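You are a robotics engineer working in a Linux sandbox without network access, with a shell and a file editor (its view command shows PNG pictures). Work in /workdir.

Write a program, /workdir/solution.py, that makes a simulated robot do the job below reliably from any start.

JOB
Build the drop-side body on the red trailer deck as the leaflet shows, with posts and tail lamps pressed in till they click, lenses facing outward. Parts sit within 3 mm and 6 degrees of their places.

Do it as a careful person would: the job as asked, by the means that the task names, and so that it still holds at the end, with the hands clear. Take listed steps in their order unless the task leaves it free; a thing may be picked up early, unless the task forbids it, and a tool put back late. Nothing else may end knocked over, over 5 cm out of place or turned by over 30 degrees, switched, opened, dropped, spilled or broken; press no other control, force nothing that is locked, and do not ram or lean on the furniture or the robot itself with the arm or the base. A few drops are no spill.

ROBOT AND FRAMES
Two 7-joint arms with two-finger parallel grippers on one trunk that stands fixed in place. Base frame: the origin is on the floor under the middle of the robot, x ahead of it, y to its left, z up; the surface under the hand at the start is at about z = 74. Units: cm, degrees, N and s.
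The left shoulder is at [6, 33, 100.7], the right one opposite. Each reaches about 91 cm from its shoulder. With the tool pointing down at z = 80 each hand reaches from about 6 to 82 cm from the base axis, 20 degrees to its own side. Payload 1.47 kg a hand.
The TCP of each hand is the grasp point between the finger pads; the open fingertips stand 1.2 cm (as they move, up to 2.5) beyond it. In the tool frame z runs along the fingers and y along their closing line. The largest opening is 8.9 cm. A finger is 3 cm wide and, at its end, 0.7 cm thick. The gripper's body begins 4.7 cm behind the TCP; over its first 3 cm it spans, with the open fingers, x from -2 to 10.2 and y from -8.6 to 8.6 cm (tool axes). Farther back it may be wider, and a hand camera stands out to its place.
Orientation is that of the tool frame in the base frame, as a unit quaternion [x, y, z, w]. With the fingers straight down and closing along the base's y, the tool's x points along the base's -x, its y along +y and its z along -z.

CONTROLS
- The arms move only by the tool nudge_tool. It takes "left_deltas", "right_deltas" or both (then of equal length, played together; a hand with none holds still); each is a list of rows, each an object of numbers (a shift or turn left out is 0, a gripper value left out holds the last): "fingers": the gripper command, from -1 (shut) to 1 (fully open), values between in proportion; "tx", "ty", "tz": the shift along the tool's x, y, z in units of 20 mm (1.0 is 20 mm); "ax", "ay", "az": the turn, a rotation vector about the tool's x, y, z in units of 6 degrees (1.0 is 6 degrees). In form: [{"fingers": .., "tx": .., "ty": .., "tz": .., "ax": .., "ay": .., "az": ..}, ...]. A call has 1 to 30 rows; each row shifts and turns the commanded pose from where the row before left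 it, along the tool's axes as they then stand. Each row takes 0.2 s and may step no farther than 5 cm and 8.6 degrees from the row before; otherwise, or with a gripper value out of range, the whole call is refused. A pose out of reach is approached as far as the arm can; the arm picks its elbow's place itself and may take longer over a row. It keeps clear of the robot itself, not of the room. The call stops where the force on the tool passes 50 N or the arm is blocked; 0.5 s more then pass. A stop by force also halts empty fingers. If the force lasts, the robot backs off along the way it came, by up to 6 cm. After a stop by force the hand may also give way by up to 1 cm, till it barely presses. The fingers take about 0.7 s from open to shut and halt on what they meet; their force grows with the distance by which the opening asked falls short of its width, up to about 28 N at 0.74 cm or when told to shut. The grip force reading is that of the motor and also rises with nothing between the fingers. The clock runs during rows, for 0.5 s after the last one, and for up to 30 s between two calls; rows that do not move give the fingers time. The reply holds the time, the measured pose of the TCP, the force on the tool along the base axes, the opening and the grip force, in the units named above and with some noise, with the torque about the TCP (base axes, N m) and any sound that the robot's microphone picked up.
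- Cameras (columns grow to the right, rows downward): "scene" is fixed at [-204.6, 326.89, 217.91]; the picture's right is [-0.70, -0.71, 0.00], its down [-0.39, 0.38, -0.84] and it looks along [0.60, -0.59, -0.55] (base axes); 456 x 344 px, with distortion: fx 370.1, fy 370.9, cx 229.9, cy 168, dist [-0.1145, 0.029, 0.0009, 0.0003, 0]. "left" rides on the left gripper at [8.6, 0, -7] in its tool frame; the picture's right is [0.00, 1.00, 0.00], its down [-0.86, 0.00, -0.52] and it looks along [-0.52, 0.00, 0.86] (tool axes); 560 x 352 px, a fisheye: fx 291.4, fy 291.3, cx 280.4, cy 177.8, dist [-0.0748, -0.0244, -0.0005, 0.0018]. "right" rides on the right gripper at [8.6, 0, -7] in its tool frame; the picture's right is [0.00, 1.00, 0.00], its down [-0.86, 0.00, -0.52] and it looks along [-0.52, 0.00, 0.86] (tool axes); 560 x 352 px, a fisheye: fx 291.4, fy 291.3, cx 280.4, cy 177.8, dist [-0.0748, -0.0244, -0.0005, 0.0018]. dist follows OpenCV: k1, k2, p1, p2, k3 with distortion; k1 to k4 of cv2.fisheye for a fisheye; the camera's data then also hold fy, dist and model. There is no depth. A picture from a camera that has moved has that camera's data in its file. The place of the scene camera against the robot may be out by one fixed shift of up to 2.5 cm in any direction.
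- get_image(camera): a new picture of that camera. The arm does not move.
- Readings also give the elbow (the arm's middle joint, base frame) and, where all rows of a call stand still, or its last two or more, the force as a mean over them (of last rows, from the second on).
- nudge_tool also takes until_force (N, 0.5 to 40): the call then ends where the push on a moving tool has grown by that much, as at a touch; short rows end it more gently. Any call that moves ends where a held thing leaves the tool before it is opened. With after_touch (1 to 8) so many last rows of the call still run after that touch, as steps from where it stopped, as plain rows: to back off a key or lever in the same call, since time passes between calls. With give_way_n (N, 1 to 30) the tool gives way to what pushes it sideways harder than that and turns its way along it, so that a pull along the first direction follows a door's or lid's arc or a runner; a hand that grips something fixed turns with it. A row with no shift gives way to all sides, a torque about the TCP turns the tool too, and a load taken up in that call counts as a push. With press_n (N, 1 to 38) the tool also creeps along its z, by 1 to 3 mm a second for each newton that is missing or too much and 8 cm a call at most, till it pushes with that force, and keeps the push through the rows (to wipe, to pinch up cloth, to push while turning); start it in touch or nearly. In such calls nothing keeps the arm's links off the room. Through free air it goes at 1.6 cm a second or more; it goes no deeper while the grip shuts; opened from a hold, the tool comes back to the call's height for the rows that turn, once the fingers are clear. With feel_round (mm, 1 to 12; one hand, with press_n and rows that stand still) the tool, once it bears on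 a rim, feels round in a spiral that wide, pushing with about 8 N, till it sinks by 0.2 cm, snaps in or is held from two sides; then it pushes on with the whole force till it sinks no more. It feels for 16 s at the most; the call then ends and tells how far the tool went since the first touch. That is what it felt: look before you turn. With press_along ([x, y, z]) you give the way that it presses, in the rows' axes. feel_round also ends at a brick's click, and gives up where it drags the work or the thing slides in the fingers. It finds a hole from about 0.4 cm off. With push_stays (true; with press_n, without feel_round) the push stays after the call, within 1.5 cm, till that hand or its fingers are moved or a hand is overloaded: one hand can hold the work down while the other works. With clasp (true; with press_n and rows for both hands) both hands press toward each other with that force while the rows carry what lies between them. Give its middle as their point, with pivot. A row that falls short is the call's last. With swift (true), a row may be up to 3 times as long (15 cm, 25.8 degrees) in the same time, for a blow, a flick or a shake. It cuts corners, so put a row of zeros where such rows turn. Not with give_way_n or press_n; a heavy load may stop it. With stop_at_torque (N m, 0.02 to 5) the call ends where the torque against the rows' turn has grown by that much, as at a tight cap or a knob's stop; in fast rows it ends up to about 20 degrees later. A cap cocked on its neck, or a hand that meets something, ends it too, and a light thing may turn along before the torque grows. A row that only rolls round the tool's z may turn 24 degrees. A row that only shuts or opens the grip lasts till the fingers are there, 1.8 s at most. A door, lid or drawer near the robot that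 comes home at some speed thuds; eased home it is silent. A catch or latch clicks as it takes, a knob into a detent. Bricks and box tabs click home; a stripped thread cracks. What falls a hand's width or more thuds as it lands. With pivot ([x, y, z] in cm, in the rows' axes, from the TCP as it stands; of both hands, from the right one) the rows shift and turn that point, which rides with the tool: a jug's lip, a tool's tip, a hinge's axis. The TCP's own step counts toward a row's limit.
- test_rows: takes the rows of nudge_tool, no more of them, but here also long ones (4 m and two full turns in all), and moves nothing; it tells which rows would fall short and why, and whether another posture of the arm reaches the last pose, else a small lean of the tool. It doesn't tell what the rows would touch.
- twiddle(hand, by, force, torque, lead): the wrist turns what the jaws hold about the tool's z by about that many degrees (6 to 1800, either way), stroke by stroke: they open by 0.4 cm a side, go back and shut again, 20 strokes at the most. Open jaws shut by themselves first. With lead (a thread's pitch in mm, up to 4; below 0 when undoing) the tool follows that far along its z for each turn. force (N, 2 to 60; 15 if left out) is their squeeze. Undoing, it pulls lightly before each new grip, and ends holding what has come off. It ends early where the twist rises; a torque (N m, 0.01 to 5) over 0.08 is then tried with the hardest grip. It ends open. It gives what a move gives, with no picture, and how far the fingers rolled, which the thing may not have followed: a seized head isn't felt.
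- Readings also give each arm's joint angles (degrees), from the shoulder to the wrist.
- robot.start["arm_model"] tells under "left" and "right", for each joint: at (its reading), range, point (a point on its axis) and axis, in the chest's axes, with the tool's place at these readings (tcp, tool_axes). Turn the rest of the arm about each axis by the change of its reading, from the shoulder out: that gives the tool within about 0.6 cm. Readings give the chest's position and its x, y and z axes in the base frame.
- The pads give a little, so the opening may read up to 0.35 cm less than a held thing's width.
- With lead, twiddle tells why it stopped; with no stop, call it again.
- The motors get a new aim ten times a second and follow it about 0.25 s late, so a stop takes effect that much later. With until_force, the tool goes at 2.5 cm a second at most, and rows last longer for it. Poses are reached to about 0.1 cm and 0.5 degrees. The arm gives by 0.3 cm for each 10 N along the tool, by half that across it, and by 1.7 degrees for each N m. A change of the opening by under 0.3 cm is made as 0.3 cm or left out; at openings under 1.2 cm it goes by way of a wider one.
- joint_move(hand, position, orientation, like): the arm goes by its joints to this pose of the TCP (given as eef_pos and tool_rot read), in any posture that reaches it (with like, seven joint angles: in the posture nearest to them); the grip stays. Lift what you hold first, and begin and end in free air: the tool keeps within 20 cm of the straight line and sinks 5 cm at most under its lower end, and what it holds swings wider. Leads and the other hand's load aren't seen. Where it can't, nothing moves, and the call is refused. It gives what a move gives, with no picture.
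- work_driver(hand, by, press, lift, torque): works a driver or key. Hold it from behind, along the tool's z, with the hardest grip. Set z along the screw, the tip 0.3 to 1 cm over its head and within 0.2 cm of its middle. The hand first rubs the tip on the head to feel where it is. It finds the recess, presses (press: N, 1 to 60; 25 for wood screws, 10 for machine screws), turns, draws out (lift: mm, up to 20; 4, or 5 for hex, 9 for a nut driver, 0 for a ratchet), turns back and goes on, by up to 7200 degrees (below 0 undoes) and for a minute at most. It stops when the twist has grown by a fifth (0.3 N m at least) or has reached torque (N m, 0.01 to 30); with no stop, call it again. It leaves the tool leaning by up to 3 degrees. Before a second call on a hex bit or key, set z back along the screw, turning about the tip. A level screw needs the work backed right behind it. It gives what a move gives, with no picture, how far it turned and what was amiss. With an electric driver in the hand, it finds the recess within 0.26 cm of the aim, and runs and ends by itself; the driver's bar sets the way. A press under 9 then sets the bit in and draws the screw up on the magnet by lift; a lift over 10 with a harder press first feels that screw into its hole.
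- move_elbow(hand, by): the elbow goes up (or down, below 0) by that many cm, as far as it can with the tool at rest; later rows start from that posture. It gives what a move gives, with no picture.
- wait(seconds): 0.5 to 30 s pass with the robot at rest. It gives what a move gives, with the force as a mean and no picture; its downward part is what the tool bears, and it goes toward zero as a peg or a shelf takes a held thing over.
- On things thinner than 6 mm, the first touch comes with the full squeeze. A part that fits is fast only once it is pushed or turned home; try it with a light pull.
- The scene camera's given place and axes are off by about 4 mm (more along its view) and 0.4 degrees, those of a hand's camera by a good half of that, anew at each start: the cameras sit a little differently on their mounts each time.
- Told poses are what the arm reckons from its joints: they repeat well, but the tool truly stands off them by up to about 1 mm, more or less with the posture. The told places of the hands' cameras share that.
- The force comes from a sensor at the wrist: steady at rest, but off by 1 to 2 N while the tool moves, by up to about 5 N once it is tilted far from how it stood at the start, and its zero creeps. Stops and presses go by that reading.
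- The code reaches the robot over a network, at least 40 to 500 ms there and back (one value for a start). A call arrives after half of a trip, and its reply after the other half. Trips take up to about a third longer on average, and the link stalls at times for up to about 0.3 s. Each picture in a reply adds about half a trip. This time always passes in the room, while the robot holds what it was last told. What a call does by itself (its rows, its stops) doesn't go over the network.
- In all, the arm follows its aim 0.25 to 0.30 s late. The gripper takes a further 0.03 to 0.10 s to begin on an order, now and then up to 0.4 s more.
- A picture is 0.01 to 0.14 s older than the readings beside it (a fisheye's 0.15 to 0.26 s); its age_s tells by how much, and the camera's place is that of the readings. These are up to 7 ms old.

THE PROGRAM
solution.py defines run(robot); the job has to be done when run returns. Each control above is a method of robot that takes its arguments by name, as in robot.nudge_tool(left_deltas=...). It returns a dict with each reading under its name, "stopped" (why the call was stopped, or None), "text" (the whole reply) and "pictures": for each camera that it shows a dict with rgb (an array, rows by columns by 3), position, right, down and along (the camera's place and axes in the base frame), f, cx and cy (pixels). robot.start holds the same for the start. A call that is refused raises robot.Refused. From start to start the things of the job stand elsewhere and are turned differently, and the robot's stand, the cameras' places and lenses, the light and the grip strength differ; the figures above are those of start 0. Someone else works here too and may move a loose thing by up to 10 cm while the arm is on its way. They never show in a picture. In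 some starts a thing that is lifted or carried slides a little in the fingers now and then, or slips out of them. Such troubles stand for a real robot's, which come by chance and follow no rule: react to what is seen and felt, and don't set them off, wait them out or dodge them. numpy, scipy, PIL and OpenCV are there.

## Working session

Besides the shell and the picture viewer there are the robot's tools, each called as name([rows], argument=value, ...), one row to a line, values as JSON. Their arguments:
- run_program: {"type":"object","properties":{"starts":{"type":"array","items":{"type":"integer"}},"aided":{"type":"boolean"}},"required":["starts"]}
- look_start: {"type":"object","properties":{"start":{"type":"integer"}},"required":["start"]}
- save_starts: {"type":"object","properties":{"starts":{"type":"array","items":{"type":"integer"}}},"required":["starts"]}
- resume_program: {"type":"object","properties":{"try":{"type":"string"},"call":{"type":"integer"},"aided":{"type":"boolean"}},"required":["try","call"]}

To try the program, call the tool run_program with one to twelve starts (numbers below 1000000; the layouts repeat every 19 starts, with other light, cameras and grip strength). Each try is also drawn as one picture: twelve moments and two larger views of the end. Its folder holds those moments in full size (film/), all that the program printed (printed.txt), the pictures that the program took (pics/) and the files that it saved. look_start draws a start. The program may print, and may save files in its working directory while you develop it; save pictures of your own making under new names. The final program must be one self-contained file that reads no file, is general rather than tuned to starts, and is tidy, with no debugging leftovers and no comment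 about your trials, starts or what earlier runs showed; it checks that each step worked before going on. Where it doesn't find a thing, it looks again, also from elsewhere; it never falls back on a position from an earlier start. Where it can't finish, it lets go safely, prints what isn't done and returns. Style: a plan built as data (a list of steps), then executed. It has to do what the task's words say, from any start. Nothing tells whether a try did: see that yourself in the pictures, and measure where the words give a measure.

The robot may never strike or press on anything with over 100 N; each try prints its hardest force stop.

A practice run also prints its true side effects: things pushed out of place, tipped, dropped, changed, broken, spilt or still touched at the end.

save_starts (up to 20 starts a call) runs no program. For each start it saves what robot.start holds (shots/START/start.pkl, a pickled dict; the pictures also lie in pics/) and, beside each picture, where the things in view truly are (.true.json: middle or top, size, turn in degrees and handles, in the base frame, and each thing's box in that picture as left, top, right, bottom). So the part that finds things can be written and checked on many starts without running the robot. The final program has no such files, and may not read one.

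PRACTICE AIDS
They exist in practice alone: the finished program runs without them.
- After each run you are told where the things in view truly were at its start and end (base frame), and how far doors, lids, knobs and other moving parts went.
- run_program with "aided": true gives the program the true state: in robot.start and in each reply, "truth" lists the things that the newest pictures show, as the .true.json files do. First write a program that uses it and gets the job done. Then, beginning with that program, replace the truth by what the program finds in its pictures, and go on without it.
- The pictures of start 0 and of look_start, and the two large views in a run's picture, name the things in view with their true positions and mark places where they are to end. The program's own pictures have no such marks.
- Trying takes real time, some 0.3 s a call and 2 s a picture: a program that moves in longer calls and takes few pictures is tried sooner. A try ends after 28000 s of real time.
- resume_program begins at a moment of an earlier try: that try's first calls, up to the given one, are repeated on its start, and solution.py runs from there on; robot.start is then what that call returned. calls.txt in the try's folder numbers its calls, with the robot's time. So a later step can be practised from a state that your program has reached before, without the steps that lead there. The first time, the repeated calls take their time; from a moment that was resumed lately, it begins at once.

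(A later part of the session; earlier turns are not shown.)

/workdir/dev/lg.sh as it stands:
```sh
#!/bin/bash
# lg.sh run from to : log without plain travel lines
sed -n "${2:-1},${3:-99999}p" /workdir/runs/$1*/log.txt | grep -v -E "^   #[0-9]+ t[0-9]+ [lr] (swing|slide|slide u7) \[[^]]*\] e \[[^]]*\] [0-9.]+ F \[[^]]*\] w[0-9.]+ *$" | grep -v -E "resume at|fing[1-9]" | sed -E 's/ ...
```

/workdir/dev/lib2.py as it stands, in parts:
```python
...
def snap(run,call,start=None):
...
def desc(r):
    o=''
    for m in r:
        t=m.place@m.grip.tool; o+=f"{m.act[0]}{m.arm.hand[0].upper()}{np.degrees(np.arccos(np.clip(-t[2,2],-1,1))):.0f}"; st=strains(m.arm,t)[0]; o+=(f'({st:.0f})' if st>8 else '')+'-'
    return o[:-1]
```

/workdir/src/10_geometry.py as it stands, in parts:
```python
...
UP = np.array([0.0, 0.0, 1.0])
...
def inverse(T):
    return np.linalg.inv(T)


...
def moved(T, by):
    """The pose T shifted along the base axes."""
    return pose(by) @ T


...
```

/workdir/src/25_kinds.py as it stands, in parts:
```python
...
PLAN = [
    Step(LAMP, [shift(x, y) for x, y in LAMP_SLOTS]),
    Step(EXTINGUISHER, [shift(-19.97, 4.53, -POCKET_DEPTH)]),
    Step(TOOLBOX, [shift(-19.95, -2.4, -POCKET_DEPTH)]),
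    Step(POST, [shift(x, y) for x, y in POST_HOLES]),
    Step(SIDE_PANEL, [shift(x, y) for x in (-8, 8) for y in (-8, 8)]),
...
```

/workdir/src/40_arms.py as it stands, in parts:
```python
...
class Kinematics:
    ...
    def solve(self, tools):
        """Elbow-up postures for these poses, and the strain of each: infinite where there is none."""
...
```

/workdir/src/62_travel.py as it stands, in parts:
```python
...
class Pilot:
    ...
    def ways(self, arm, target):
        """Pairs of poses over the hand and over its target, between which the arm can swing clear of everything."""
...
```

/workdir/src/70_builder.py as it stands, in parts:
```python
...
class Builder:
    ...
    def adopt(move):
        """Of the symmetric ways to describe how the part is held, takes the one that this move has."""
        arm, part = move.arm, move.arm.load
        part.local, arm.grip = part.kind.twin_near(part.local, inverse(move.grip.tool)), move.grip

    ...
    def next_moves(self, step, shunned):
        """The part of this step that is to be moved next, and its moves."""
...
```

run_program(starts=[42,49,60,61,68,51,52,53])

```text
start 42: the program ran to its end; ended at 1002 s after 439 calls; force stops 0; side effects: none; picture: runs/028_start42/film.png
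truly, at the start (base frame, cm): trailer deck middle [62.8, -0.1, 76.3], turned -91.0 degrees; side panel middle [69.2, 38.6, 77.1], turned -117.0 degrees; side panel middle [72.1, 37.0, 77.1], turned -117.0 degrees; side panel middle [75.0, 35.5, 77.1], turned -117.0 degrees; side panel middle [78.0, 34.0, 77.1], turned -117.0 degrees; striped tailgate middle [80.9, 32.5, 77.1], turned -117.0 degrees; headboard middle [83.8, 31.0, 78.2], turned -117.0 degrees; roof bow middle [46.4, -34.2, 79.0], turned -96.0 degrees; roof bow middle [50.4, -34.6, 79.0], turned -96.0 degrees; roof bow middle [54.3, -35.0, 79.0], turned -96.0 degrees; ridge pole middle [77.7, -6.9, 77.4], turned -91.0 degrees; model toolbox middle [47.9, 22.5, 75.5], turned 21.0 degrees; model fire extinguisher middle [67.2, 48.1, 76.1], turned 35.0 degrees; body post middle [70.6, -33.8, 78.5], turned -84.0 degrees; body post middle [75.3, -33.3, 78.5], turned -84.0 degrees; body post middle [71.1, -38.6, 78.5], turned -84.0 degrees
truly, at the end (base frame, cm): trailer deck middle [61.8, -0.3, 76.3], turned -92.0 degrees; side panel middle [54.2, 7.5, 80.9], turned 88.0 degrees; side panel middle [53.5, -8.5, 80.9], turned -92.0 degrees; side panel middle [70.1, 6.9, 80.9], turned 88.0 degrees; side panel middle [69.5, -9.1, 80.9], turned 88.0 degrees; striped tailgate middle [61.2, -16.8, 80.9], turned 178.0 degrees; headboard middle [62.5, 15.2, 82.0], turned 177.0 degrees; roof bow middle [61.8, -0.8, 87.8], turned -2.0 degrees; roof bow middle [61.1, -16.7, 87.8], turned 178.0 degrees; roof bow middle [62.4, 15.3, 87.8], turned -2.0 degrees; ridge pole middle [61.7, -0.7, 91.2], turned -92.0 degrees; model toolbox middle [60.1, 19.3, 79.3], turned 88.0 degrees; model fire extinguisher middle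 [67.1, 19.0, 79.9], turned 42.0 degrees; body post middle [53.8, -0.5, 81.1], turned -92.0 degrees; body post middle [54.4, 15.5, 81.1], turned -2.0 degrees; body post middle [53.2, -16.4, 81.1], turned -93.0 degrees

start 49: the program ran to its end; ended at 878 s after 429 calls; force stops 0; side effects: none; picture: runs/028_start49/film.png
truly, at the start (base frame, cm): trailer deck middle [58.7, -1.0, 76.3], turned -80.0 degrees; side panel middle [70.1, 37.6, 77.1], turned -110.0 degrees; side panel middle [73.2, 36.4, 77.1], turned -110.0 degrees; side panel middle [76.3, 35.3, 77.1], turned -110.0 degrees; side panel middle [79.4, 34.1, 77.1], turned -110.0 degrees; striped tailgate middle [82.5, 33.0, 77.1], turned -110.0 degrees; headboard middle [85.6, 31.9, 78.2], turned -110.0 degrees; roof bow middle [45.9, -35.2, 79.0], turned -97.0 degrees; roof bow middle [49.9, -35.7, 79.0], turned -97.0 degrees; roof bow middle [53.8, -36.1, 79.0], turned -97.0 degrees; ridge pole middle [75.3, -4.8, 77.4], turned -88.0 degrees; model toolbox middle [55.1, 48.7, 75.5], turned 128.0 degrees; model fire extinguisher middle [33.7, 22.6, 76.1], turned -175.0 degrees; body post middle [68.3, -35.3, 78.5], turned -83.0 degrees; body post middle [73.1, -34.7, 78.5], turned -83.0 degrees; body post middle [68.9, -40.0, 78.5], turned -83.0 degrees
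truly, at the end (base frame, cm): trailer deck middle [58.7, -1.0, 76.3], turned -80.0 degrees; side panel middle [49.5, 5.1, 80.9], turned 100.0 degrees; side panel middle [65.3, 7.8, 80.9], turned 100.0 degrees; side panel middle [52.3, -10.7, 80.9], turned 100.0 degrees; side panel middle [68.1, -8.0, 80.9], turned 100.0 degrees; striped tailgate middle [61.5, -17.2, 80.9], turned -170.0 degrees; headboard middle [56.1, 14.3, 82.0], turned -170.0 degrees; roof bow middle [58.8, -1.5, 87.8], turned 10.0 degrees; roof bow middle [61.6, -17.2, 87.8], turned -170.0 degrees; roof bow middle [56.1, 14.3, 87.8], turned -170.0 degrees; ridge pole middle [58.9, -1.4, 91.2], turned -80.0 degrees; model toolbox middle [52.9, 17.8, 79.3], turned 100.0 degrees; model fire extinguisher middle [59.7, 19.1, 79.9], turned 105.0 degrees; body post middle [48.2, 12.9, 81.1], turned -80.0 degrees; body post middle [69.4, -15.9, 81.1], turned -80.0 degrees; body post middle [50.9, -2.8, 81.1], turned -80.0 degrees
Trying again: the toolbox had to be pulled into the open

start 60: the program ran to its end; ended at 1133 s after 523 calls; force stops 0; side effects: none; picture: runs/028_start60/film.png
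truly, at the start (base frame, cm): trailer deck middle [44.8, -4.8, 76.3], turned 88.0 degrees; side panel middle [59.8, 20.6, 77.1], turned -91.0 degrees; side panel middle [63.1, 20.5, 77.1], turned -91.0 degrees; side panel middle [66.4, 20.4, 77.1], turned -91.0 degrees; side panel middle [69.7, 20.4, 77.1], turned -91.0 degrees; striped tailgate middle [73.0, 20.3, 77.1], turned -91.0 degrees; headboard middle [76.3, 20.2, 78.2], turned -91.0 degrees; roof bow middle [48.6, -45.3, 79.0], turned -69.0 degrees; roof bow middle [52.3, -43.8, 79.0], turned -69.0 degrees; roof bow middle [56.0, -42.3, 79.0], turned -69.0 degrees; ridge pole middle [74.5, -10.6, 77.4], turned -94.0 degrees; model toolbox middle [53.8, 32.2, 75.5], turned -103.0 degrees; model fire extinguisher middle [67.1, 37.3, 76.1], turned -157.0 degrees; body post middle [74.6, -34.6, 78.5], turned -119.0 degrees; body post middle [78.8, -37.0, 78.5], turned -119.0 degrees; body post middle [72.2, -38.9, 78.5], turned -119.0 degrees
truly, at the end (base frame, cm): trailer deck middle [44.7, -4.8, 76.3], turned 88.0 degrees; side panel middle [52.5, -12.6, 80.9], turned 88.0 degrees; side panel middle [53.1, 3.4, 80.9], turned -92.0 degrees; side panel middle [37.1, 4.1, 80.9], turned -92.0 degrees; side panel middle [36.5, -12.0, 80.9], turned 88.0 degrees; striped tailgate middle [45.4, 11.6, 80.9], turned 178.0 degrees; headboard middle [44.1, -20.3, 82.0], turned -2.0 degrees; roof bow middle [44.1, -20.3, 87.8], turned -2.0 degrees; roof bow middle [44.7, -4.3, 87.8], turned 178.0 degrees; roof bow middle [45.3, 11.7, 87.8], turned -2.0 degrees; ridge pole middle [44.6, -4.1, 91.2], turned -92.0 degrees; model toolbox middle [46.5, -24.3, 79.3], turned -92.0 degrees; model fire extinguisher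 middle [39.4, -24.1, 79.9], turned -129.0 degrees; body post middle [36.8, -4.0, 81.1], turned -2.0 degrees; body post middle [36.1, -20.0, 81.1], turned 178.0 degrees; body post middle [52.8, -4.6, 81.1], turned 178.0 degrees
Trying again: the roof bow slipped out of the fingers
Trying again: the fingers missed the roof bow
Trying again: the fingers missed the roof bow
Trying again: the fingers missed the roof bow
Trying again: the roof bow lies otherwise than it seemed
Trying again: the roof bow was not where it had been
Trying again: the fingers missed the roof bow
Trying again: the fingers missed the roof bow
Trying again: there is no clear way for the left hand
Trying again: there is no clear way for the left hand
Trying again: there is no clear way for the left hand
Trying again: there is no clear way for the left hand
Trying again: there is no clear way for the left hand
Trying again: there is no clear way for the left hand
Trying again: there is no clear way for the left hand
Trying again: there is no clear way for the left hand
Trying again: there is no clear way for the left hand
Trying again: there is no clear way for the left hand
Trying again: there is no clear way for the left hand
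Trying again: there is no clear way for the left hand
Stopped: there is no clear way for the left hand.
Not done: 1 x ridge pole.

start 61: the program ran to its end; ended at 1451 s after 610 calls; force stops 0; side effects: none; picture: runs/028_start61/film.png
truly, at the start (base frame, cm): trailer deck middle [62.8, -0.1, 76.3], turned -91.0 degrees; side panel middle [69.2, 38.6, 77.1], turned -117.0 degrees; side panel middle [72.1, 37.0, 77.1], turned -117.0 degrees; side panel middle [75.0, 35.5, 77.1], turned -117.0 degrees; side panel middle [78.0, 34.0, 77.1], turned -117.0 degrees; striped tailgate middle [80.9, 32.5, 77.1], turned -117.0 degrees; headboard middle [83.8, 31.0, 78.2], turned -117.0 degrees; roof bow middle [46.4, -34.2, 79.0], turned -96.0 degrees; roof bow middle [50.4, -34.6, 79.0], turned -96.0 degrees; roof bow middle [54.3, -35.0, 79.0], turned -96.0 degrees; ridge pole middle [77.7, -6.9, 77.4], turned -91.0 degrees; model toolbox middle [47.9, 22.5, 75.5], turned 21.0 degrees; model fire extinguisher middle [67.2, 48.1, 76.1], turned 35.0 degrees; body post middle [70.6, -33.8, 78.5], turned -84.0 degrees; body post middle [75.3, -33.3, 78.5], turned -84.0 degrees; body post middle [71.1, -38.6, 78.5], turned -84.0 degrees
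truly, at the end (base frame, cm): trailer deck middle [62.6, -0.1, 76.3], turned -91.0 degrees; side panel middle [54.7, 7.6, 80.9], turned -91.0 degrees; side panel middle [54.5, -8.4, 80.9], turned 89.0 degrees; side panel middle [70.7, 7.4, 80.9], turned 89.0 degrees; striped tailgate middle [62.3, -16.5, 80.9], turned 179.0 degrees; headboard middle [93.2, 20.9, 74.3], turned -80.0 degrees; roof bow middle [46.4, -34.2, 79.0], turned -96.0 degrees; roof bow middle [50.4, -34.6, 79.0], turned -96.0 degrees; roof bow middle [54.3, -35.0, 79.0], turned -96.0 degrees; ridge pole middle [77.7, -6.9, 77.4], turned -91.0 degrees; model toolbox middle [60.4, 19.5, 79.3], turned 89.0 degrees; model fire extinguisher middle [67.4, 19.3, 79.9], turned 32.0 degrees; body post middle [54.6, -0.5, 81.1], turned 89.0 degrees; body post middle [54.4, -16.5, 81.1], turned 89.0 degrees; body post middle [70.8, 15.3, 81.1], turned -1.0 degrees; tail lamp middle [56.8, -20.3, 79.0], turned -91.0 degrees
Trying again: the fire extinguisher slipped out of the fingers
Trying again: the headboard slipped out of the fingers
Trying again: the headboard had to be pulled into the open
Trying again: the headboard had to be pulled into the open
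Trying again: the headboard had to be pulled into the open
Trying again: the headboard had to be pulled into the open
Trying again: the headboard had to be pulled into the open
Trying again: the headboard had to be pulled into the open
Trying again: the headboard had to be pulled into the open
Trying again: the headboard had to be pulled into the open
Trying again: the headboard had to be pulled into the open
Trying again: the headboard had to be pulled into the open
Trying again: the headboard had to be pulled into the open
Stopped: the headboard had to be pulled into the open.
Not done: 1 x headboard.
Not done: 3 x roof bow.
Not done: 1 x ridge pole.

start 68: the program ran to its end; ended at 894 s after 416 calls; force stops 0; side effects: none; picture: runs/028_start68/film.png
truly, at the start (base frame, cm): trailer deck middle [58.7, -1.0, 76.3], turned -80.0 degrees; side panel middle [70.1, 37.6, 77.1], turned -110.0 degrees; side panel middle [73.2, 36.4, 77.1], turned -110.0 degrees; side panel middle [76.3, 35.3, 77.1], turned -110.0 degrees; side panel middle [79.4, 34.1, 77.1], turned -110.0 degrees; striped tailgate middle [82.5, 33.0, 77.1], turned -110.0 degrees; headboard middle [85.6, 31.9, 78.2], turned -110.0 degrees; roof bow middle [45.9, -35.2, 79.0], turned -97.0 degrees; roof bow middle [49.9, -35.7, 79.0], turned -97.0 degrees; roof bow middle [53.8, -36.1, 79.0], turned -97.0 degrees; ridge pole middle [75.3, -4.8, 77.4], turned -88.0 degrees; model toolbox middle [55.1, 48.7, 75.5], turned 128.0 degrees; model fire extinguisher middle [33.7, 22.6, 76.1], turned -175.0 degrees; body post middle [68.3, -35.3, 78.5], turned -83.0 degrees; body post middle [73.1, -34.7, 78.5], turned -83.0 degrees; body post middle [68.9, -40.0, 78.5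], turned -83.0 degrees
truly, at the end (base frame, cm): trailer deck middle [58.6, -1.0, 76.3], turned -80.0 degrees; side panel middle [49.4, 5.1, 80.9], turned -80.0 degrees; side panel middle [65.2, 7.8, 80.9], turned -80.0 degrees; side panel middle [52.2, -10.7, 80.9], turned 100.0 degrees; side panel middle [68.0, -8.1, 80.9], turned 100.0 degrees; striped tailgate middle [61.5, -17.2, 80.9], turned -170.0 degrees; headboard middle [55.9, 14.3, 82.0], turned -170.0 degrees; roof bow middle [58.6, -1.5, 87.8], turned 10.0 degrees; roof bow middle [61.4, -17.2, 87.8], turned -170.0 degrees; roof bow middle [55.9, 14.3, 87.8], turned -170.0 degrees; ridge pole middle [58.6, -1.5, 91.2], turned -80.0 degrees; model toolbox middle [52.8, 17.8, 79.3], turned 100.0 degrees; model fire extinguisher middle [59.7, 19.0, 79.9], turned 104.0 degrees; body post middle [48.1, 12.9, 81.1], turned 100.0 degrees; body post middle [69.3, -15.9, 81.1], turned -80.0 degrees; body post middle [50.8, -2.9, 81.1], turned -80.0 degrees

start 51: the program ran to its end; ended at 894 s after 422 calls; force stops 0; side effects: none; picture: runs/028_start51/film.png
truly, at the start (base frame, cm): trailer deck middle [56.9, -1.0, 76.3], turned -79.0 degrees; side panel middle [61.2, 32.8, 77.1], turned -90.0 degrees; side panel middle [64.5, 32.8, 77.1], turned -90.0 degrees; side panel middle [67.8, 32.8, 77.1], turned -90.0 degrees; side panel middle [71.1, 32.8, 77.1], turned -90.0 degrees; striped tailgate middle [74.4, 32.8, 77.1], turned -90.0 degrees; headboard middle [77.7, 32.8, 78.2], turned -90.0 degrees; roof bow middle [48.7, -39.5, 79.0], turned -59.0 degrees; roof bow middle [52.2, -37.4, 79.0], turned -59.0 degrees; roof bow middle [55.6, -35.4, 79.0], turned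 -59.0 degrees; ridge pole middle [75.9, 4.2, 77.4], turned -92.0 degrees; model toolbox middle [54.0, 42.9, 75.5], turned 97.0 degrees; model fire extinguisher middle [85.8, 24.9, 76.1], turned 14.0 degrees; body post middle [68.9, -30.0, 78.5], turned -106.0 degrees; body post middle [73.6, -31.4, 78.5], turned -106.0 degrees; body post middle [67.6, -34.6, 78.5], turned -106.0 degrees
truly, at the end (base frame, cm): trailer deck middle [56.9, -1.0, 76.3], turned -79.0 degrees; side panel middle [47.6, 4.7, 80.9], turned 102.0 degrees; side panel middle [63.2, 7.9, 80.9], turned 101.0 degrees; side panel middle [50.7, -10.9, 80.9], turned 101.0 degrees; side panel middle [66.4, -7.8, 80.9], turned 101.0 degrees; striped tailgate middle [60.1, -17.2, 80.9], turned 11.0 degrees; headboard middle [53.9, 14.2, 82.0], turned -169.0 degrees; roof bow middle [56.9, -1.5, 87.8], turned 12.0 degrees; roof bow middle [60.1, -17.1, 87.8], turned -169.0 degrees; roof bow middle [53.8, 14.2, 87.8], turned -169.0 degrees; ridge pole middle [56.9, -1.5, 91.2], turned 101.0 degrees; model toolbox middle [50.6, 17.6, 79.3], turned 101.0 degrees; model fire extinguisher middle [57.4, 19.0, 79.9], turned 114.0 degrees; body post middle [61.7, 15.8, 81.1], turned -169.0 degrees; body post middle [49.1, -3.1, 81.1], turned 101.0 degrees; body post middle [68.0, -15.6, 81.1], turned 101.0 degrees

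start 52: the program ran to its end; ended at 1094 s after 516 calls; force stops 1, the hardest at 50 N; side effects: none; picture: runs/028_start52/film.png
truly, at the start (base frame, cm): trailer deck middle [62.0, 0.7, 76.3], turned -90.0 degrees; side panel middle [63.8, 33.9, 77.1], turned -99.0 degrees; side panel middle [67.1, 33.4, 77.1], turned -99.0 degrees; side panel middle [70.4, 32.9, 77.1], turned -99.0 degrees; side panel middle [73.6, 32.4, 77.1], turned -99.0 degrees; striped tailgate middle [76.9, 31.9, 77.1], turned -99.0 degrees; headboard middle [80.1, 31.4, 78.2], turned -99.0 degrees; roof bow middle [49.7, -32.4, 79.0], turned -91.0 degrees; roof bow middle [53.7, -32.5, 79.0], turned -91.0 degrees; roof bow middle [57.7, -32.6, 79.0], turned -91.0 degrees; ridge pole middle [77.9, -4.4, 77.4], turned -86.0 degrees; model toolbox middle [40.0, 21.7, 75.5], turned 58.0 degrees; model fire extinguisher middle [70.9, 45.6, 76.1], turned 64.0 degrees; body post middle [71.7, -27.0, 78.5], turned -115.0 degrees; body post middle [76.1, -29.0, 78.5], turned -115.0 degrees; body post middle [69.7, -31.3, 78.5], turned -115.0 degrees
truly, at the end (base frame, cm): trailer deck middle [62.0, 0.7, 76.3], turned -90.0 degrees; side panel middle [54.0, 8.3, 80.9], turned -90.0 degrees; side panel middle [54.0, -7.7, 80.9], turned 90.0 degrees; side panel middle [70.0, 8.1, 80.9], turned -90.0 degrees; side panel middle [69.9, -7.9, 80.9], turned 90.0 degrees; striped tailgate middle [61.9, -15.8, 80.9], turned 180.0 degrees; headboard middle [62.1, 16.1, 82.0], turned 0.0 degrees; roof bow middle [61.9, 0.1, 87.8], turned 0.0 degrees; roof bow middle [62.0, -15.9, 87.8], turned 180.0 degrees; roof bow middle [62.0, 16.2, 87.8], turned 0.0 degrees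; ridge pole middle [62.0, 0.2, 91.2], turned -90.0 degrees; model toolbox middle [59.5, 20.1, 79.3], turned 90.0 degrees; model fire extinguisher middle [66.5, 20.2, 79.9], turned -77.0 degrees; body post middle [69.9, -15.9, 81.1], turned 0.0 degrees; body post middle [70.1, 16.1, 81.1], turned -90.0 degrees; body post middle [53.9, -15.8, 81.1], turned 90.0 degrees
Trying again: the fingers missed the tail lamp
Trying again: the tail lamp was not where it had been
Trying again: the side panel does not sit right
Trying again: the pole rest was not where it had been

start 53: the program ran to its end; ended at 402 s after 262 calls; force stops 0; side effects: none; picture: runs/028_start53/film.png
truly, at the start (base frame, cm): trailer deck middle [48.5, -2.6, 76.3], turned 26.0 degrees; side panel middle [62.4, 29.7, 77.1], turned -107.0 degrees; side panel middle [65.6, 28.8, 77.1], turned -107.0 degrees; side panel middle [68.7, 27.9, 77.1], turned -107.0 degrees; side panel middle [71.9, 26.9, 77.1], turned -107.0 degrees; striped tailgate middle [75.0, 26.0, 77.1], turned -107.0 degrees; headboard middle [78.2, 25.0, 78.2], turned -107.0 degrees; roof bow middle [50.5, -38.7, 79.0], turned -57.0 degrees; roof bow middle [53.9, -36.6, 79.0], turned -57.0 degrees; roof bow middle [57.2, -34.4, 79.0], turned -57.0 degrees; ridge pole middle [75.8, -12.9, 77.4], turned -90.0 degrees; model toolbox middle [44.1, 26.8, 75.5], turned -85.0 degrees; model fire extinguisher middle [49.0, 22.9, 76.1], turned 91.0 degrees; body post middle [73.1, -37.8, 78.5], turned -92.0 degrees; body post middle [77.9, -37.9, 78.5], turned -92.0 degrees; body post middle [72.9, -42.6, 78.5], turned -92.0 degrees
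truly, at the end (base frame, cm): trailer deck middle [48.5, -2.6, 76.3], turned 26.0 degrees; side panel middle [62.3, 23.8, 77.1], turned -106.0 degrees; striped tailgate middle [75.0, 20.1, 77.1], turned -106.0 degrees; headboard middle [78.1, 19.1, 78.2], turned -106.0 degrees; roof bow middle [50.5, -38.7, 79.0], turned -57.0 degrees; roof bow middle [53.9, -36.6, 79.0], turned -57.0 degrees; roof bow middle [57.2, -34.4, 79.0], turned -57.0 degrees; model toolbox middle [44.0, 27.2, 75.5], turned -88.0 degrees; tail lamp middle [44.3, 23.3, 74.6], turned -105.0 degrees; trailer wheel middle [56.5, 51.6, 79.0], turned -90.0 degrees; pin board middle [53.9, -36.6, 74.9], turned -57.0 degrees; trailer wheel middle [56.5, 57.4, 79.0], turned -90.0 degrees
Trying again: the tail lamp had to be pulled into the open
Trying again: the tail lamp had to be pulled into the open
Trying again: the tail lamp had to be pulled into the open
Trying again: there is no clear way for the left hand
Trying again: there is no clear way for the left hand
Trying again: there is no clear way for the left hand
Trying again: there is no clear way for the left hand
Trying again: there is no clear way for the left hand
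Trying again: there is no clear way for the left hand
Trying again: there is no clear way for the left hand
Trying again: there is no clear way for the left hand
Trying again: there is no clear way for the left hand
Stopped: there is no clear way for the left hand.
Not done: 1 x tail lamp.
Not done: 1 x fire extinguisher.
Not done: 1 x toolbox.
Not done: 6 x post.
Not done: 4 x side panel.
Not done: 1 x tailgate.
Not done: 1 x headboard.
Not done: 3 x roof bow.
Not done: 1 x ridge pole.
```

```bash
cd /workdir && tail -qn1 runs/028_*/log.txt; dev/lg.sh 028_start53 | sed -n '/^[A-Z]\{4,\} /,$p' | cut -c1-170 | head -150
```

```text
END real 1436 cpu 57 mem 313
END real 1208 cpu 65 mem 332
END real 1284 cpu 49 mem 312
END real 1464 cpu 71 mem 329
END real 732 cpu 76 mem 378
END real 1427 cpu 128 mem 349
END real 1746 cpu 196 mem 326
END real 1164 cpu 55 mem 312
TAKE tail lamp left lean 0 at [41.56 38.34 74.50] real 124
 #35 look l 015
 fit tail lamp [0.02 -0.03 0.00 -0.00 0.00 0.35] 0.66 63
 #37 l fing0.0 [41.59 37.31 76.67] e [0.03 -0.12 0.06] 0.2 F [ 0. -0. 0.] w3.40 
OFFER tail lamp left lean 49 at [42.00 0.07 84.23] real 141
 #42 look l 016
 fit load [0.00 0.00 0.01 -0.00 -0.10 0.00] 0.00 0
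TAKE tail lamp right lean 56 at [42.00 0.07 84.23] real 158
 #45 look r 017
 fit tail lamp [-0.08 -0.00 0.00 -0.01 -0.03 -0.04] 0.68 49
 fit tail lamp [-0.08 -0.00 0.00 -0.01 -0.03 -0.04] 0.68 49
 #47 r fing0.0 [42.02 -2.39 87.07] e [0.01 0.00 0.02] 0.1 F [ 2. -1. 2.] w3.40 
SEAT tail lamp right lean 15 at [69.20 1.25 78.55] real 183
 #54 look r 018
 fit deck [0.01 0.06 -0.08 -0.02 -0.03 -0.11] 0.94 308
 fit load [-0.00 -0.00 0.02 0.00 0.14 0.00] 0.00 0
 #56 r slide u5 [69.24 1.31 83.08] e [-0.06 -0.05 1.55] 0.2 F [-0. -0. 1.] w3.40 UF 
 #57 r slide p8 [69.21 1.21 82.47] e [-0.09 -0.15 -0.61] 0.4 F [-0. -0. 2.] w3.40 it sank and bears again, or is held from two sides 
 inserted True [-0.09 -0.15 0.34]
 #58 r slide u26 [69.34 1.31 82.12] e [0.13 0.10 3.65] 0.7 F [2. 1. 1.] w3.40 UF snap
SWEEP tail lamp left lean 25 at [70.24 40.41 74.50] real 222
 #62 l fing0.0 [26.98 40.01 108.01] e [-0.02 0.01 0.01] 0.4 F [ 0. -0. -0.] w0.00 
 #65 l slide u2.5 [67.46 45.10 78.04] e [0.03 0.02 1.24] 0.2 F [ 0. -0. 0.] w0.00 UF 
 #66 l slide p4 [69.94 40.89 76.86] e [0.01 0.14 -1.18] 0.3 F [-0. 2. 4.] w0.00 
 TROUBLE the tail lamp had to be pulled into the open
 FIND AGAIN tail lamp
 #71 look l 019
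 #73 look l 020
 #75 look l 021
 search 0.65 0.57 0.56 [68.4 45. 74.6]
 #77 look l 022
 #79 look l 023
 search 0.53 0.53 0.52 [68.4 45.1 74.5]
 FOUND [68.39 45.09 74.60] up [1.00 0.00 0.00] NoneType truth None
SWEEP tail lamp left lean 25 at [70.81 40.47 74.50] real 284
 #80 l fing0.0 [65.50 49.39 96.98] e [0.02 0.01 0.01] 0.2 F [ 0. -0. 0.] w0.00 
 #83 l slide u2.5 [68.05 45.18 78.06] e [0.03 0.03 1.26] 0.2 F [ 0. -0. 0.] w0.00 UF 
 #84 l slide p4 [70.49 40.94 76.84] e [-0.03 0.12 -1.22] 0.4 F [-1. 2. 4.] w0.00 
 TROUBLE the tail lamp had to be pulled into the open
 FIND AGAIN tail lamp
 #89 look l 024
 #91 look l 025
 #93 look l 026
 search 0.68 0.56 0.55 [68.9 45. 74.6]
 #95 look l 027
 #97 look l 028
 search 0.61 0.55 0.55 [68.9 45.1 74.6]
 FOUND [68.90 45.09 74.60] up [1.00 0.00 0.00] NoneType truth None
SWEEP tail lamp left lean 25 at [71.32 40.46 74.50] real 340
 #98 l fing0.0 [69.03 48.14 92.33] e [0.04 0.01 0.01] 0.2 F [ 0. -0. -0.] w0.00 
 #100 l slide u2.5 [68.17 44.14 77.54] e [-0.08 0.05 1.25] 0.3 F [ 0. -0. -0.] w0.00 UF 
 #101 l slide p4 [70.73 39.84 76.84] e [-0.02 0.08 -0.71] 0.3 F [-1. 2. 5.] w0.00 
 TROUBLE the tail lamp had to be pulled into the open
 FIND AGAIN tail lamp
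 #106 look l 029
 #108 look l 030
 #110 look l 031
 search 0.62 0.58 0.56 [69.3 45. 74.6]
 #112 look l 032
 #114 look l 033
 search 0.65 0.52 0.52 [69.3 45. 74.6]
 FOUND [69.30 45.04 74.60] up [1.00 0.00 0.00] NoneType truth None
DRAG panel comb left lean 0 at [70.36 21.25 74.00] real 403
 #118 look l 034
 fit panel comb [-0.15 0.04 -0.04 -0.01 -0.01 -0.03] 0.72 570
 #120 l fing0.0 [63.96 35.23 77.84] e [-0.03 0.01 -0.02] 0.2 F [ 1. -0. -0.] w1.52 
 #121 l slide u12 [63.90 29.24 77.84] e [-0.09 0.02 -0.02] 0.2 F [ 1. 1. -0.] w1.52 
TAKE tail lamp left lean 52 at [69.22 44.75 74.50] real 432
 #128 look l 035
 fit tail lamp [0.08 0.04 -0.00 -0.00 -0.00 0.17] 0.81 48
 #130 l fing0.0 [69.07 44.06 76.89] e [-0.02 0.04 0.04] 0.2 F [-0. -0. -0.] w3.40 
REST tail lamp left lean 52 at [49.23 -2.14 79.00] real 450
 REFUSED left it found no way there; nothing moved
 #133 l SWINGFAIL [69.10 44.03 94.83] e [19.21 45.79 -0.06] 135.0 F [ 0. -0. -1.] w3.40 
 REFUSED left it found no way there; nothing moved
 #135 l SWINGFAIL [63.04 38.82 94.83] e [15.07 32.81 4.94] 134.9 F [ 0. 0. -0.] w3.40 
 REFUSED left it found no way there; nothing moved
 #137 l SWINGFAIL [63.09 38.73 101.83] e [13.20 40.49 -0.06] 134.9 F [ 0. -0. -0.] w3.40 
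 REFUSED left it found no way there; nothing moved
 #139 l SWINGFAIL [56.99 33.60 101.92] e [9.02 27.59 7.03] 134.8 F [ 0. 0. -0.] w3.40 
 REFUSED left it found no way there; nothing moved
 #141 l SWINGFAIL [45.00 22.99 101.96] e [-1.04 9.22 12.07] 134.9 F [ 0. -0. -0.] w3.40 
 REFUSED left it found no way there; nothing moved
 #143 l SWINGFAIL [43.95 22.05 101.92] e [-4.02 16.04 0.03] 134.9 F [ 0. -0. -0.] w3.40 
 REFUSED left it found no way there; nothing moved
 #144 l SWINGFAIL [43.95 22.05 101.92] e [-2.09 8.28 7.03] 134.9 F [ 0. -0. -0.] w3.40 
 REFUSED left it found no way there; nothing moved
 #145 l SWINGFAIL [43.95 22.05 101.92] e [-2.09 8.28 0.03] 134.9 F [ 0. -0. -0.] w3.40 
 REFUSED left it found no way there; nothing moved
 #146 l SWINGFAIL [43.95 22.05 101.92] e [-0.05 0.05 12.03] 134.9 F [ 0. -0. -0.] w3.40 
 REFUSED left it found no way there; nothing moved
 #147 l SWINGFAIL [43.95 22.05 101.92] e [-0.05 0.05 7.03] 134.9 F [ 0. -0. -0.] w3.40 
 REFUSED left it found no way there; nothing moved
 #148 l SWINGFAIL [43.95 22.05 101.92] e [-0.05 0.05 0.03] 134.9 F [ 0. -0. -0.] w3.40 
 TROUBLE there is no clear way for the left hand
REST tail lamp left lean 52 at [49.23 -2.14 79.00] real 485
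 REFUSED left it found no way there; nothing moved
 #149 l SWINGFAIL [43.95 22.05 101.92] e [-5.94 23.81 12.03] 134.9 F [ 0. -0. -0.] w3.40 
 REFUSED left it found no way there; nothing moved
 #150 l SWINGFAIL [43.95 22.05 101.92] e [-5.94 23.81 7.03] 134.9 F [ 0. -0. -0.] w3.40 
 REFUSED left it found no way there; nothing moved
 #151 l SWINGFAIL [43.95 22.05 101.92] e [-4.02 16.04 12.03] 134.9 F [ 0. -0. -0.] w3.40 
 REFUSED left it found no way there; nothing moved
 #152 l SWINGFAIL [43.95 22.05 101.92] e [-5.94 23.81 0.03] 134.9 F [ 0. -0. -0.] w3.40 
 REFUSED left it found no way there; nothing moved
 #153 l SWINGFAIL [43.95 22.05 101.92] e [-4.02 16.04 7.03] 134.9 F [ 0. -0. -0.] w3.40 
 REFUSED left it found no way there; nothing moved
 #154 l SWINGFAIL [43.95 22.05 101.92] e [-2.09 8.28 12.03] 134.9 F [ 0. -0. -0.] w3.40 
 REFUSED left it found no way there; nothing moved
 #155 l SWINGFAIL [43.95 22.05 101.92] e [-4.02 16.04 0.03] 134.9 F [ 0. -0. -0.] w3.40 
 REFUSED left it found no way there; nothing moved
 #156 l SWINGFAIL [43.95 22.05 101.92] e [-2.09 8.28 7.03] 134.9 F [ 0. -0. -0.] w3.40 
 REFUSED left it found no way there; nothing moved
 #157 l SWINGFAIL [43.95 22.05 101.92] e [-2.09 8.28 0.03] 134.9 F [ 0. -0. -0.] w3.40 
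 REFUSED left it found no way there; nothing moved
 #158 l SWINGFAIL [43.95 22.05 101.92] e [-0.05 0.05 12.03] 134.9 F [ 0. -0. -0.] w3.40 
 REFUSED left it found no way there; nothing moved
 #159 l SWINGFAIL [43.95 22.05 101.92] e [-0.05 0.05 7.03] 134.9 F [ 0. -0. -0.] w3.40 
 REFUSED left it found no way there; nothing moved
 #160 l SWINGFAIL [43.95 22.05 101.92] e [-0.05 0.05 0.03] 134.9 F [ 0. -0. -0.] w3.40 
 TROUBLE there is no clear way for the left hand
REST tail lamp left lean 52 at [49.23 -2.14 79.00] real 510
 REFUSED left it found no way there; nothing moved
 #161 l SWINGFAIL [43.95 22.05 101.92] e [-5.94 23.81 12.03] 134.9 F [ 0. -0. -0.] w3.40 
 REFUSED left it found no way there; nothing moved
 #162 l SWINGFAIL [43.95 22.05 101.92] e [-5.94 23.81 7.03] 134.9 F [ 0. -0. -0.] w3.40 
 REFUSED left it found no way there; nothing moved
 #163 l SWINGFAIL [43.95 22.05 101.92] e [-4.02 16.04 12.03] 134.9 F [ 0. -0. -0.] w3.40 
 REFUSED left it found no way there; nothing moved
 #164 l SWINGFAIL [43.95 22.05 101.92] e [-5.94 23.81 0.03] 134.9 F [ 0. -0. -0.] w3.40 
 REFUSED left it found no way there; nothing moved
 #165 l SWINGFAIL [43.95 22.05 101.92] e [-4.02 16.04 7.03] 134.9 F [ 0. -0. -0.] w3.40 
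 REFUSED left it found no way there; nothing moved
 #166 l SWINGFAIL [43.95 22.05 101.92] e [-2.09 8.28 12.03] 134.9 F [ 0. -0. -0.] w3.40 
 REFUSED left it found no way there; nothing moved
 #167 l SWINGFAIL [43.95 22.05 101.92] e [-4.02 16.04 0.03] 134.9 F [ 0. -0. -0.] w3.40 
 REFUSED left it found no way there; nothing moved
 #168 l SWINGFAIL [43.95 22.05 101.92] e [-2.09 8.28 7.03] 134.9 F [ 0. -0. -0.] w3.40 
 REFUSED left it found no way there; nothing moved
 #169 l SWINGFAIL [43.95 22.05 101.92] e [-2.09 8.28 0.03] 134.9 F [ 0. -0. -0.] w3.40 
 REFUSED left it found no way there; nothing moved
 #170 l SWINGFAIL [43.95 22.05 101.92] e [-0.05 0.05 12.03] 134.9 F [ 0. -0. -0.] w3.40 
 REFUSED left it found no way there; nothing moved
 #171 l SWINGFAIL [43.95 22.05 101.92] e [-0.05 0.05 7.03] 134.9 F [ 0. -0. -0.] w3.40 
 REFUSED left it found no way there; nothing moved
 #172 l SWINGFAIL [43.95 22.05 101.92] e [-0.05 0.05 0.03] 134.9 F [ 0. -0. -0.] w3.40 
 TROUBLE there is no clear way for the left hand
REST tail lamp left lean 52 at [49.23 -2.14 79.00] real 535
 REFUSED left it found no way there; nothing moved
 #173 l SWINGFAIL [43.95 22.05 101.92] e [-5.94 23.81 12.03] 134.9 F [ 0. -0. -0.] w3.40 
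```

```bash
cd /workdir && cat dev/lib2.py dev/y38.py dev/y18.py; grep -n "resume at" runs/028_start53/log.txt | head -20; for r in runs/*_start15 runs/*_start34; do echo $r; grep -E "^[A-Z]{4,} " $r/log.txt | head -10; done
```

```text
import glob,pickle,sys,time,json
sys.path.insert(0,'/workdir/dev')
import und
from und import load,save,grid
for _f in sorted(glob.glob('/workdir/src/*.py')): exec(compile(open(_f).read(),_f,'exec'))
np.set_printoptions(precision=2,suppress=True,linewidth=190)
def ldv(f):
    v=View.__new__(View); d=load(f); d={k:x for k,x in d.items() if k not in('fingers','clear','likeness')}; v.__dict__.update(d); v.image=v.image.astype(np.float32); return v
CAL=load('/workdir/dev/cal19b.pkl')
def views_of(s):
    d=glob.glob(f'/workdir/runs/01[12]_start{s}')[0]; vs=[ldv(f) for f in sorted(glob.glob(d+'/v_*.pkl'))]
    for v in vs: v.mount=CAL[s][1][v.hand]
    return vs
def tt(n,s):
    out=[]
    for c in('left','right','scene'):
        for t in json.load(open(f'/workdir/shots/{s}/pics/000_{c}.true.json'))['things']:
            if t['name']==n and not any(np.allclose(t['centre'],o['centre']) for o in out): out.append(t)
    return out
def show(v,box=None,s=2,g=.75,marks=None):
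    im=(255*np.clip(v.image/255,0,1)**g).astype(np.uint8)
    im=cv2.resize(im,None,fx=s,fy=s,interpolation=cv2.INTER_CUBIC)
    for pts,c in marks or []:
        px,ins=v.pixels(pts)
        for p in px[ins]:
            x,y=np.rint((p+.5)*s-.5).astype(int); im[y:y+1+(s>=2),x:x+1+(s>=2)]=c
    if box is not None:
        if len(box)==3:
            c=v.pixels(np.array(box[0],float))[0]; x=int(np.clip(c[0]-box[1]/2,0,560-box[1])); y=int(np.clip(c[1]-box[2]/2,0,352-box[2])); box=(x,y,x+box[1],y+box[2])
        im=im[int(box[1]*s):int(box[1]*s)+int((box[3]-box[1])*s),int(box[0]*s):int(box[0]*s)+int((box[2]-box[0])*s)]
    im=np.ascontiguousarray(im[::-1,::-1]); cv2.putText(im,str(getattr(v,'name','')),(5,16),0,0.55,(255,255,0),1); return im
def edge_marks(view,shape,T,others):
    e=expected_edges(view,shape,T,others)
    if not len(e.points): return []
    rays,trust=match_edges(view,e,T,2); err=edge_errors(view,e,T,rays)[0]; ok=(trust>.3)&(abs(err)<1.2); P=carry(T,e.points)
    return [(P[ok],(0,255,0)),(P[~ok],(255,0,255))]
def tile(ims,cols,out='/workdir/v/a.png'):
    h=max(i.shape[0] for i in ims); w=max(i.shape[1] for i in ims); M=np.zeros(((len(ims)+cols-1)//cols*h,cols*w,3),np.uint8)
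    for k,i in enumerate(ims): M[k//cols*h:k//cols*h+i.shape[0],k%cols*w:k%cols*w+i.shape[1]]=i
    save(out,M)
def rect(view,F,ur,vr,ppc,gamma=1.0):
    a=np.arange(ur[0],ur[1],1/ppc); b=np.arange(vr[0],vr[1],1/ppc)
    P=F[:3,3]+a[None,:,None]*F[:3,0]+b[:,None,None]*F[:3,1]
    m=view.pixels(P)[0].astype(np.float32)
    im=cv2.remap(view.image,m,None,cv2.INTER_CUBIC); im=(255*np.clip(im/255,0,1)**gamma).astype(np.uint8)
    return grid(im,ur,vr,ppc)
def edge_table(shape,sights,minn=8):
    """sights: (view, T, others)"""
    rows={}
    for v,T,o in sights:
        e=expected_edges(v,shape,T,o)
        if not len(e.points): continue
        r,tr=match_edges(v,e,T,3); err,sl,_=edge_errors(v,e,T,r); sl=sl@T[:3,:3]
        for p,w,r,s,t in zip(e.points,e.ways,err,sl,tr):
            if t<.3 or abs(r)>3: continue
            a=int(np.argmax(abs(w))); k=(a,)+tuple(np.round(np.delete(p,a),2)); rows.setdefault(k,[]).append(np.r_[np.delete(s,a),r])
    for k in sorted(rows):
        A=np.array(rows[k])
        if len(A)<minn: continue
        d=-np.linalg.solve(A[:,:2].T@A[:,:2]+np.eye(2)*50,A[:,:2].T@A[:,2]); print('xyz'[k[0]],np.array(k[1:]),len(A),'->',np.array(k[1:])+d)
def campose(pic): return camera_pose(pic)
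def toolpose(st,h): return pose(st[h+'_eef_pos'],Rotation.from_quat(st[h+'_tool_rot']).as_matrix())
def V(n,h,run='005_start3'):
    st=load('/workdir/shots/3/start.pkl'); M=inverse(toolpose(st,h))@campose(st['pictures'][h]); pic=load(f'/workdir/runs/{run}/snap_{n}.pkl')['pic']
    v=View(h,pic,campose(pic)@inverse(M),load('/workdir/dev/cal3.pkl')[0][h],white_balance(st['pictures'][h]['rgb'])); v.name=n; return v
def oth(v,extra=[]): return Solids.join([TABLE,v.fingers]+extra)
def smooth_support(shape,T,v,o):
    e=expected_edges(v,shape,T,o)
    if not len(e.points): return 0,0
    r,tr=match_edges(v,e,T,3); err=edge_errors(v,e,T,r)[0]
    return float(e.weights@(np.minimum(1.5*tr,1)/(1+(err/.8)**2))),float(e.weights.sum())
def tune(make,par,groups,free,steps=(.08,.04,.02),fixed=()):
    """groups: [ [T, views, extra] ]; coordinate descent over the sizes"""
    def cost(par,keep=False):
        S,off=make(**par); a=b=0
        for g in groups:
            sights=[(v,oth(v,g[2])) for v in g[1]]; T0=g[0]@off
            T=fit_shape(S,T0,free,sights,(3,2),level_pivot(S,T0)).T
            if keep: g.append(T) if len(g)==3 else g.__setitem__(3,T)
            for v,o in sights: x,y=smooth_support(S,T,v,o); a+=x; b+=y
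        return a/b
    best=cost(par); print('start %.3f'%best)
    for st in steps:
        for k in par:
            if k in fixed: continue
            for d in(st,-st):
                moved_=False
                while True:
                    q=dict(par); q[k]=round(par[k]+d,3); c=cost(q)
                    if c>best+.001: best,par,moved_=c,q,True
                    else: break
                if moved_: break
        print('%.3f'%best,par)
    cost(par,True); return make(**par)[0]
KINDS={k.name:k for k in (DECK,COMB,POST_BLOCK,BOW_RACK,POLE_REST,LEAFLET,TOOLBOX,LAMP,EXTINGUISHER,LAMP_BLOCK,POST,BOW,POLE,SIDE_PANEL,TAILGATE,HEADBOARD)}
import re
def seats_of(run):
    """(kind, first view, rim heights, final height, check view)"""
    out=[]; cur=None
    for l in open(run+'/log.txt'):
        if re.match(r'[A-Z]{3,} ',l):
            cur=None
            if l.startswith('SEAT'): cur=dict(kind=re.match(r'SEAT (.*?) (left|right)',l).group(1),views=[],fit=None,h=[],fin=None,lean=int(l.split('lean ')[1].split()[0])); out.append(cur)
        elif cur is not None:
            if 'FIND AGAIN' in l: cur=None
            elif ' look ' in l: cur['views'].append(int(l.split()[-1]))
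            elif l.startswith('  fit') and cur['fit'] is None: cur['fit']=[float(x) for x in re.search(r'\[(.*?)\]',l).group(1).split()]
            elif 'inserted' in l and cur['fin'] is None: cur['fin']=float(l.split()[-1][:-1]); cur['ok']='True' in l
            elif 'misfit' in l: cur['check']=cur['views'][-1]
    return [c for c in out if c['views']]
def others_in(v,T): return Solids.join([TABLE,v.fingers]+[KINDS[m].shape.solids.at(t) for m,t,p in v.things if t is not T])
def snap(run,call,start=None):
    d=load(f'/workdir/runs/{run}/s_{call:04d}.pkl')
    class Rb: start=load(f"/workdir/shots/{int(run.split('start')[1])%19}/start.pkl")
    Rb.start.update({k:v for k,v in d['start'].items() if k!='pictures'})
    B=Builder(Rb); b=B.bench; b.clutter=d['clutter']; b.things=[Thing(KINDS[n],l) for n,l,_,_ in d['things']]; b.deck=b.things[0]
    for t,(_,_,p,seat) in zip(b.things,d['things']):
        t.parent=None if p is None else b.arms[HANDS.index(p)] if isinstance(p,str) else b.things[p]; t.seat=None if seat is None else PLAN[seat[0]].seats[seat[1]]
        if isinstance(p,str): t.parent.load=t
    for t,(lost,so) in zip(b.things,d['extra']): t.lost=lost; t.socket=so and (b.things[so[0]],so[1])
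    for a,(m,aim,bal,g,tm) in zip(b.arms,d['arms']):
        a.mount,a.aim,a.T=m,aim,aim; a.joints=a.kinematics.solve(aim)[0][0]; a.grip=None if g is None else a.load.kind.grips[g]
        if a.grip: a.opening=a.grip.width
    return B
def desc(r):
    o=''
    for m in r:
        t=m.place@m.grip.tool; o+=f"{m.act[0]}{m.arm.hand[0].upper()}{np.degrees(np.arccos(np.clip(-t[2,2],-1,1))):.0f}"; st=strains(m.arm,t)[0]; o+=(f'({st:.0f})' if st>8 else '')+'-'
    return o[:-1]
from lib2 import *
B=snap('026_start36',263); b=B.bench; arm=b.arms[0]; P=B.pilot; part=arm.load
step=PLAN[4]
part,moves=B.next_moves(step,[]); m=moves[0]; print(desc(moves), m.place[:3,3])
B.adopt(m)
target=moved(b.deck.T@m.seat@inverse(part.local),(part.kind.entry+1.8)*UP); print(target.round(2), arm.partner.T[:3,3], b.top())
room=P.room_for(arm); body=arm.body; wt=Body.join([room,TRUNK]); plain=b.room(without=[part])
for pull, rise in sorted(itertools.product((0, 8, 16, 28), (3, 8, 15)), key=sum):
    (first, here, _), (last, there, reached) = (P.aloft(arm, T, b.top() + rise, pull) for T in (arm.aim, target))
    swing = arm.kinematics.forward(np.linspace(here, there, 3 + int(abs(there - here).max() / 8)))[0]
    f=lambda Ts,r,m=0:''.join('x' if body.at(T).touches(r,m) else '.' for T in Ts)
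    print(pull,rise,last[:3,3],reached,f(swing[1:],wt,1.5),f(swing[1:],plain,1.5),f(straight(arm.aim, first),room),f(straight(target,last),room),f(straight(target,last),plain))
from lib2 import *
KINDS={k.name:k for k in (DECK,COMB,POST_BLOCK,BOW_RACK,POLE_REST,LEAFLET,TOOLBOX,LAMP,EXTINGUISHER,LAMP_BLOCK,POST,BOW,POLE,SIDE_PANEL,TAILGATE,HEADBOARD)}
# y18.py run zoom cols id:kind ...
run=glob.glob('/workdir/runs/'+sys.argv[1]+'*')[0]; ims=[]
for a in sys.argv[4:]:
    i,*ks=a.split(':'); v=ldv(f'{run}/v_{int(i):03d}.pkl'); marks=[]
    for k in ks:
        T=min([(T,n) for n,T,p in v.things if k in n],key=lambda e:np.linalg.norm(carry(e[0],KINDS[e[1]].shape.centre)-v.tool[:3,3])+(50 if e[1]!=k and any(n==k for n,_,_ in v.things) else 0))
        o=Solids.join([TABLE,v.fingers]+[KINDS[n].shape.solids.at(t) for n,t,p in v.things if t is not T[0]]); marks+=edge_marks(v,KINDS[T[1]].shape,T[0],o)
    ims.append(show(v,(40,0,520,352),float(sys.argv[2]),marks=marks))
tile(ims,int(sys.argv[3]))
43:== resume at 31
84:== resume at 60
94:== resume at 67
111:== resume at 79
120:== resume at 85
137:== resume at 97
145:== resume at 102
162:== resume at 114
174:== resume at 123
215:== resume at 148
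242:== resume at 160
269:== resume at 172
296:== resume at 184
323:== resume at 196
350:== resume at 208
377:== resume at 220
404:== resume at 232
runs/012_start15
runs/026_start34
TAKE tail lamp left lean 0 at [41.42 38.33 74.50] real 134
OFFER tail lamp left lean 49 at [42.00 0.07 84.23] real 148
TAKE tail lamp right lean 56 at [42.00 0.07 84.23] real 162
SEAT tail lamp right lean 15 at [69.16 1.42 78.58] real 185
SWEEP tail lamp left lean 0 at [63.26 42.33 74.50] real 220
TAKE tail lamp left lean 0 at [63.83 42.67 74.50] real 282
TAKE tail lamp left lean 0 at [63.88 42.65 74.50] real 303
TAKE tail lamp left lean 0 at [73.05 39.20 74.50] real 351
OFFER tail lamp left lean 49 at [42.00 0.07 84.23] real 376
TAKE tail lamp right lean 56 at [42.00 0.07 84.23] real 393
```

```bash
cd /workdir/dev && OMP_NUM_THREADS=1 python y18.py 028_start53 1.5 2 19:lamp 21:lamp 23:lamp 35:lamp; cat > y45.py <<'E'
from lib2 import *
B=snap('028_start53',148); b=B.bench; arm=b.arms[0]; P=B.pilot; part=arm.load
part,moves=B.next_moves(PLAN[0],[]); m=moves[0]; print(desc(moves), m.place[:3,3])
B.adopt(m); target=moved(m.place@inverse(part.local),2.5*UP); print(target.round(2)); print(arm.aim.round(2)); print(arm.kinematics.limits)
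print(arm.kinematics.solve([arm.aim,target]))
for f,l in P.ways(arm,target): print(f[:3,3],l[:3,3],arm.kinematics.solve([f,l])[0].round(0))
E
OMP_NUM_THREADS=1 python y45.py; grep -h -B1 -A3 REFUSED ../runs/02[3-8]_*/log.txt | grep -c REFUSED; grep -c REFUSED ../runs/02[3-8]_*/log.txt | grep -v ":0"
```

```text
rL52-tR0-oR43-tL47-sL0 [49.23 -2.14 79.  ]
[[-0.53 -0.5  -0.68 49.89]
 [-0.31  0.87 -0.39 -1.76]
 [ 0.79 -0.   -0.61 83.89]
 [ 0.    0.    0.    1.  ]]
[[  0.16   0.97   0.2   44.  ]
 [  0.59  -0.26   0.76  22.  ]
 [  0.79   0.    -0.62 101.9 ]
 [  0.     0.     0.     1.  ]]
[[-175.  175.]
 [-116.  118.]
 [-175.  175.]
 [  -3.  181.]
 [-175.  175.]
 [ -95.  178.]
 [-175.  175.]]
(array([[  42.3 ,   -2.48,    0.  ,  120.73,  -44.51,   91.5 ,  128.41],
       [  22.  ,   51.89,    0.  ,   69.43,   38.67,   95.53, -137.46]]), array([0., 0.]))
[ 44.   22.  101.9] [49.89 -1.76 89.89] [[  42.   -2.    0.  121.  -45.   91.  128.]
 [  22.   47.    0.   68.   39.  101. -134.]]
[ 44.   22.  101.9] [49.89 -1.76 94.89] [[  42.   -2.    0.  121.  -45.   91.  128.]
 [  21.   45.    0.   64.   40.  106. -130.]]
[ 44.   22.  101.9] [47.97  6.01 89.89] [[  42.   -2.    0.  121.  -45.   91.  128.]
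 [  16.   38.    0.   83.   35.   99. -142.]]
[ 44.   22.  101.9] [ 49.89  -1.76 101.89] [[  42.   -2.    0.  121.  -45.   91.  128.]
 [  21.   44.    0.   55.   42.  113. -124.]]
[ 44.   22.  101.9] [47.97  6.01 94.89] [[  42.   -2.    0.  121.  -45.   91.  128.]
 [  15.   35.    0.   80.   35.  104. -138.]]
[ 44.   22.  101.9] [46.04 13.77 89.89] [[  42.   -2.    0.  121.  -45.   91.  128.]
 [   9.   31.    0.   94.   30.   99. -148.]]
[ 44.   22.  101.9] [ 47.97   6.01 101.89] [[  42.   -2.    0.  121.  -45.   91.  128.]
 [  15.   32.    0.   73.   37.  112. -133.]]
[ 44.   22.  101.9] [46.04 13.77 94.89] [[  42.   -2.    0.  121.  -45.   91.  128.]
 [   9.   27.    0.   91.   31.  105. -145.]]
[ 44.   22.  101.9] [ 46.04  13.77 101.89] [[  42.   -2.    0.  121.  -45.   91.  128.]
 [   8.   25.    0.   84.   32.  113. -141.]]
[ 44.   22.  101.9] [44.   22.   89.89] [[  42.   -2.    0.  121.  -45.   91.  128.]
 [   1.   26.    0.  101.   24.  100. -155.]]
[ 44.   22.  101.9] [44.   22.   94.89] [[  42.   -2.    0.  121.  -45.   91.  128.]
 [   0.   22.    0.   98.   25.  106. -153.]]
[ 44.   22.  101.9] [ 44.    22.   101.89] [[  42.   -2.    0.  121.  -45.   91.  128.]
 [  -0.   19.    0.   91.   26.  116. -149.]]
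139
../runs/023_start24/log.txt:3
../runs/023_start28/log.txt:1
../runs/023_start30/log.txt:1
../runs/024_start30/log.txt:1
../runs/025_start30/log.txt:1
../runs/026_start33/log.txt:1
../runs/027_start38/log.txt:4
../runs/027_start42/log.txt:1
../runs/027_start43/log.txt:2
../runs/027_start44/log.txt:1
../runs/027_start47/log.txt:2
../runs/027_start48/log.txt:2
../runs/028_start53/log.txt:119
```

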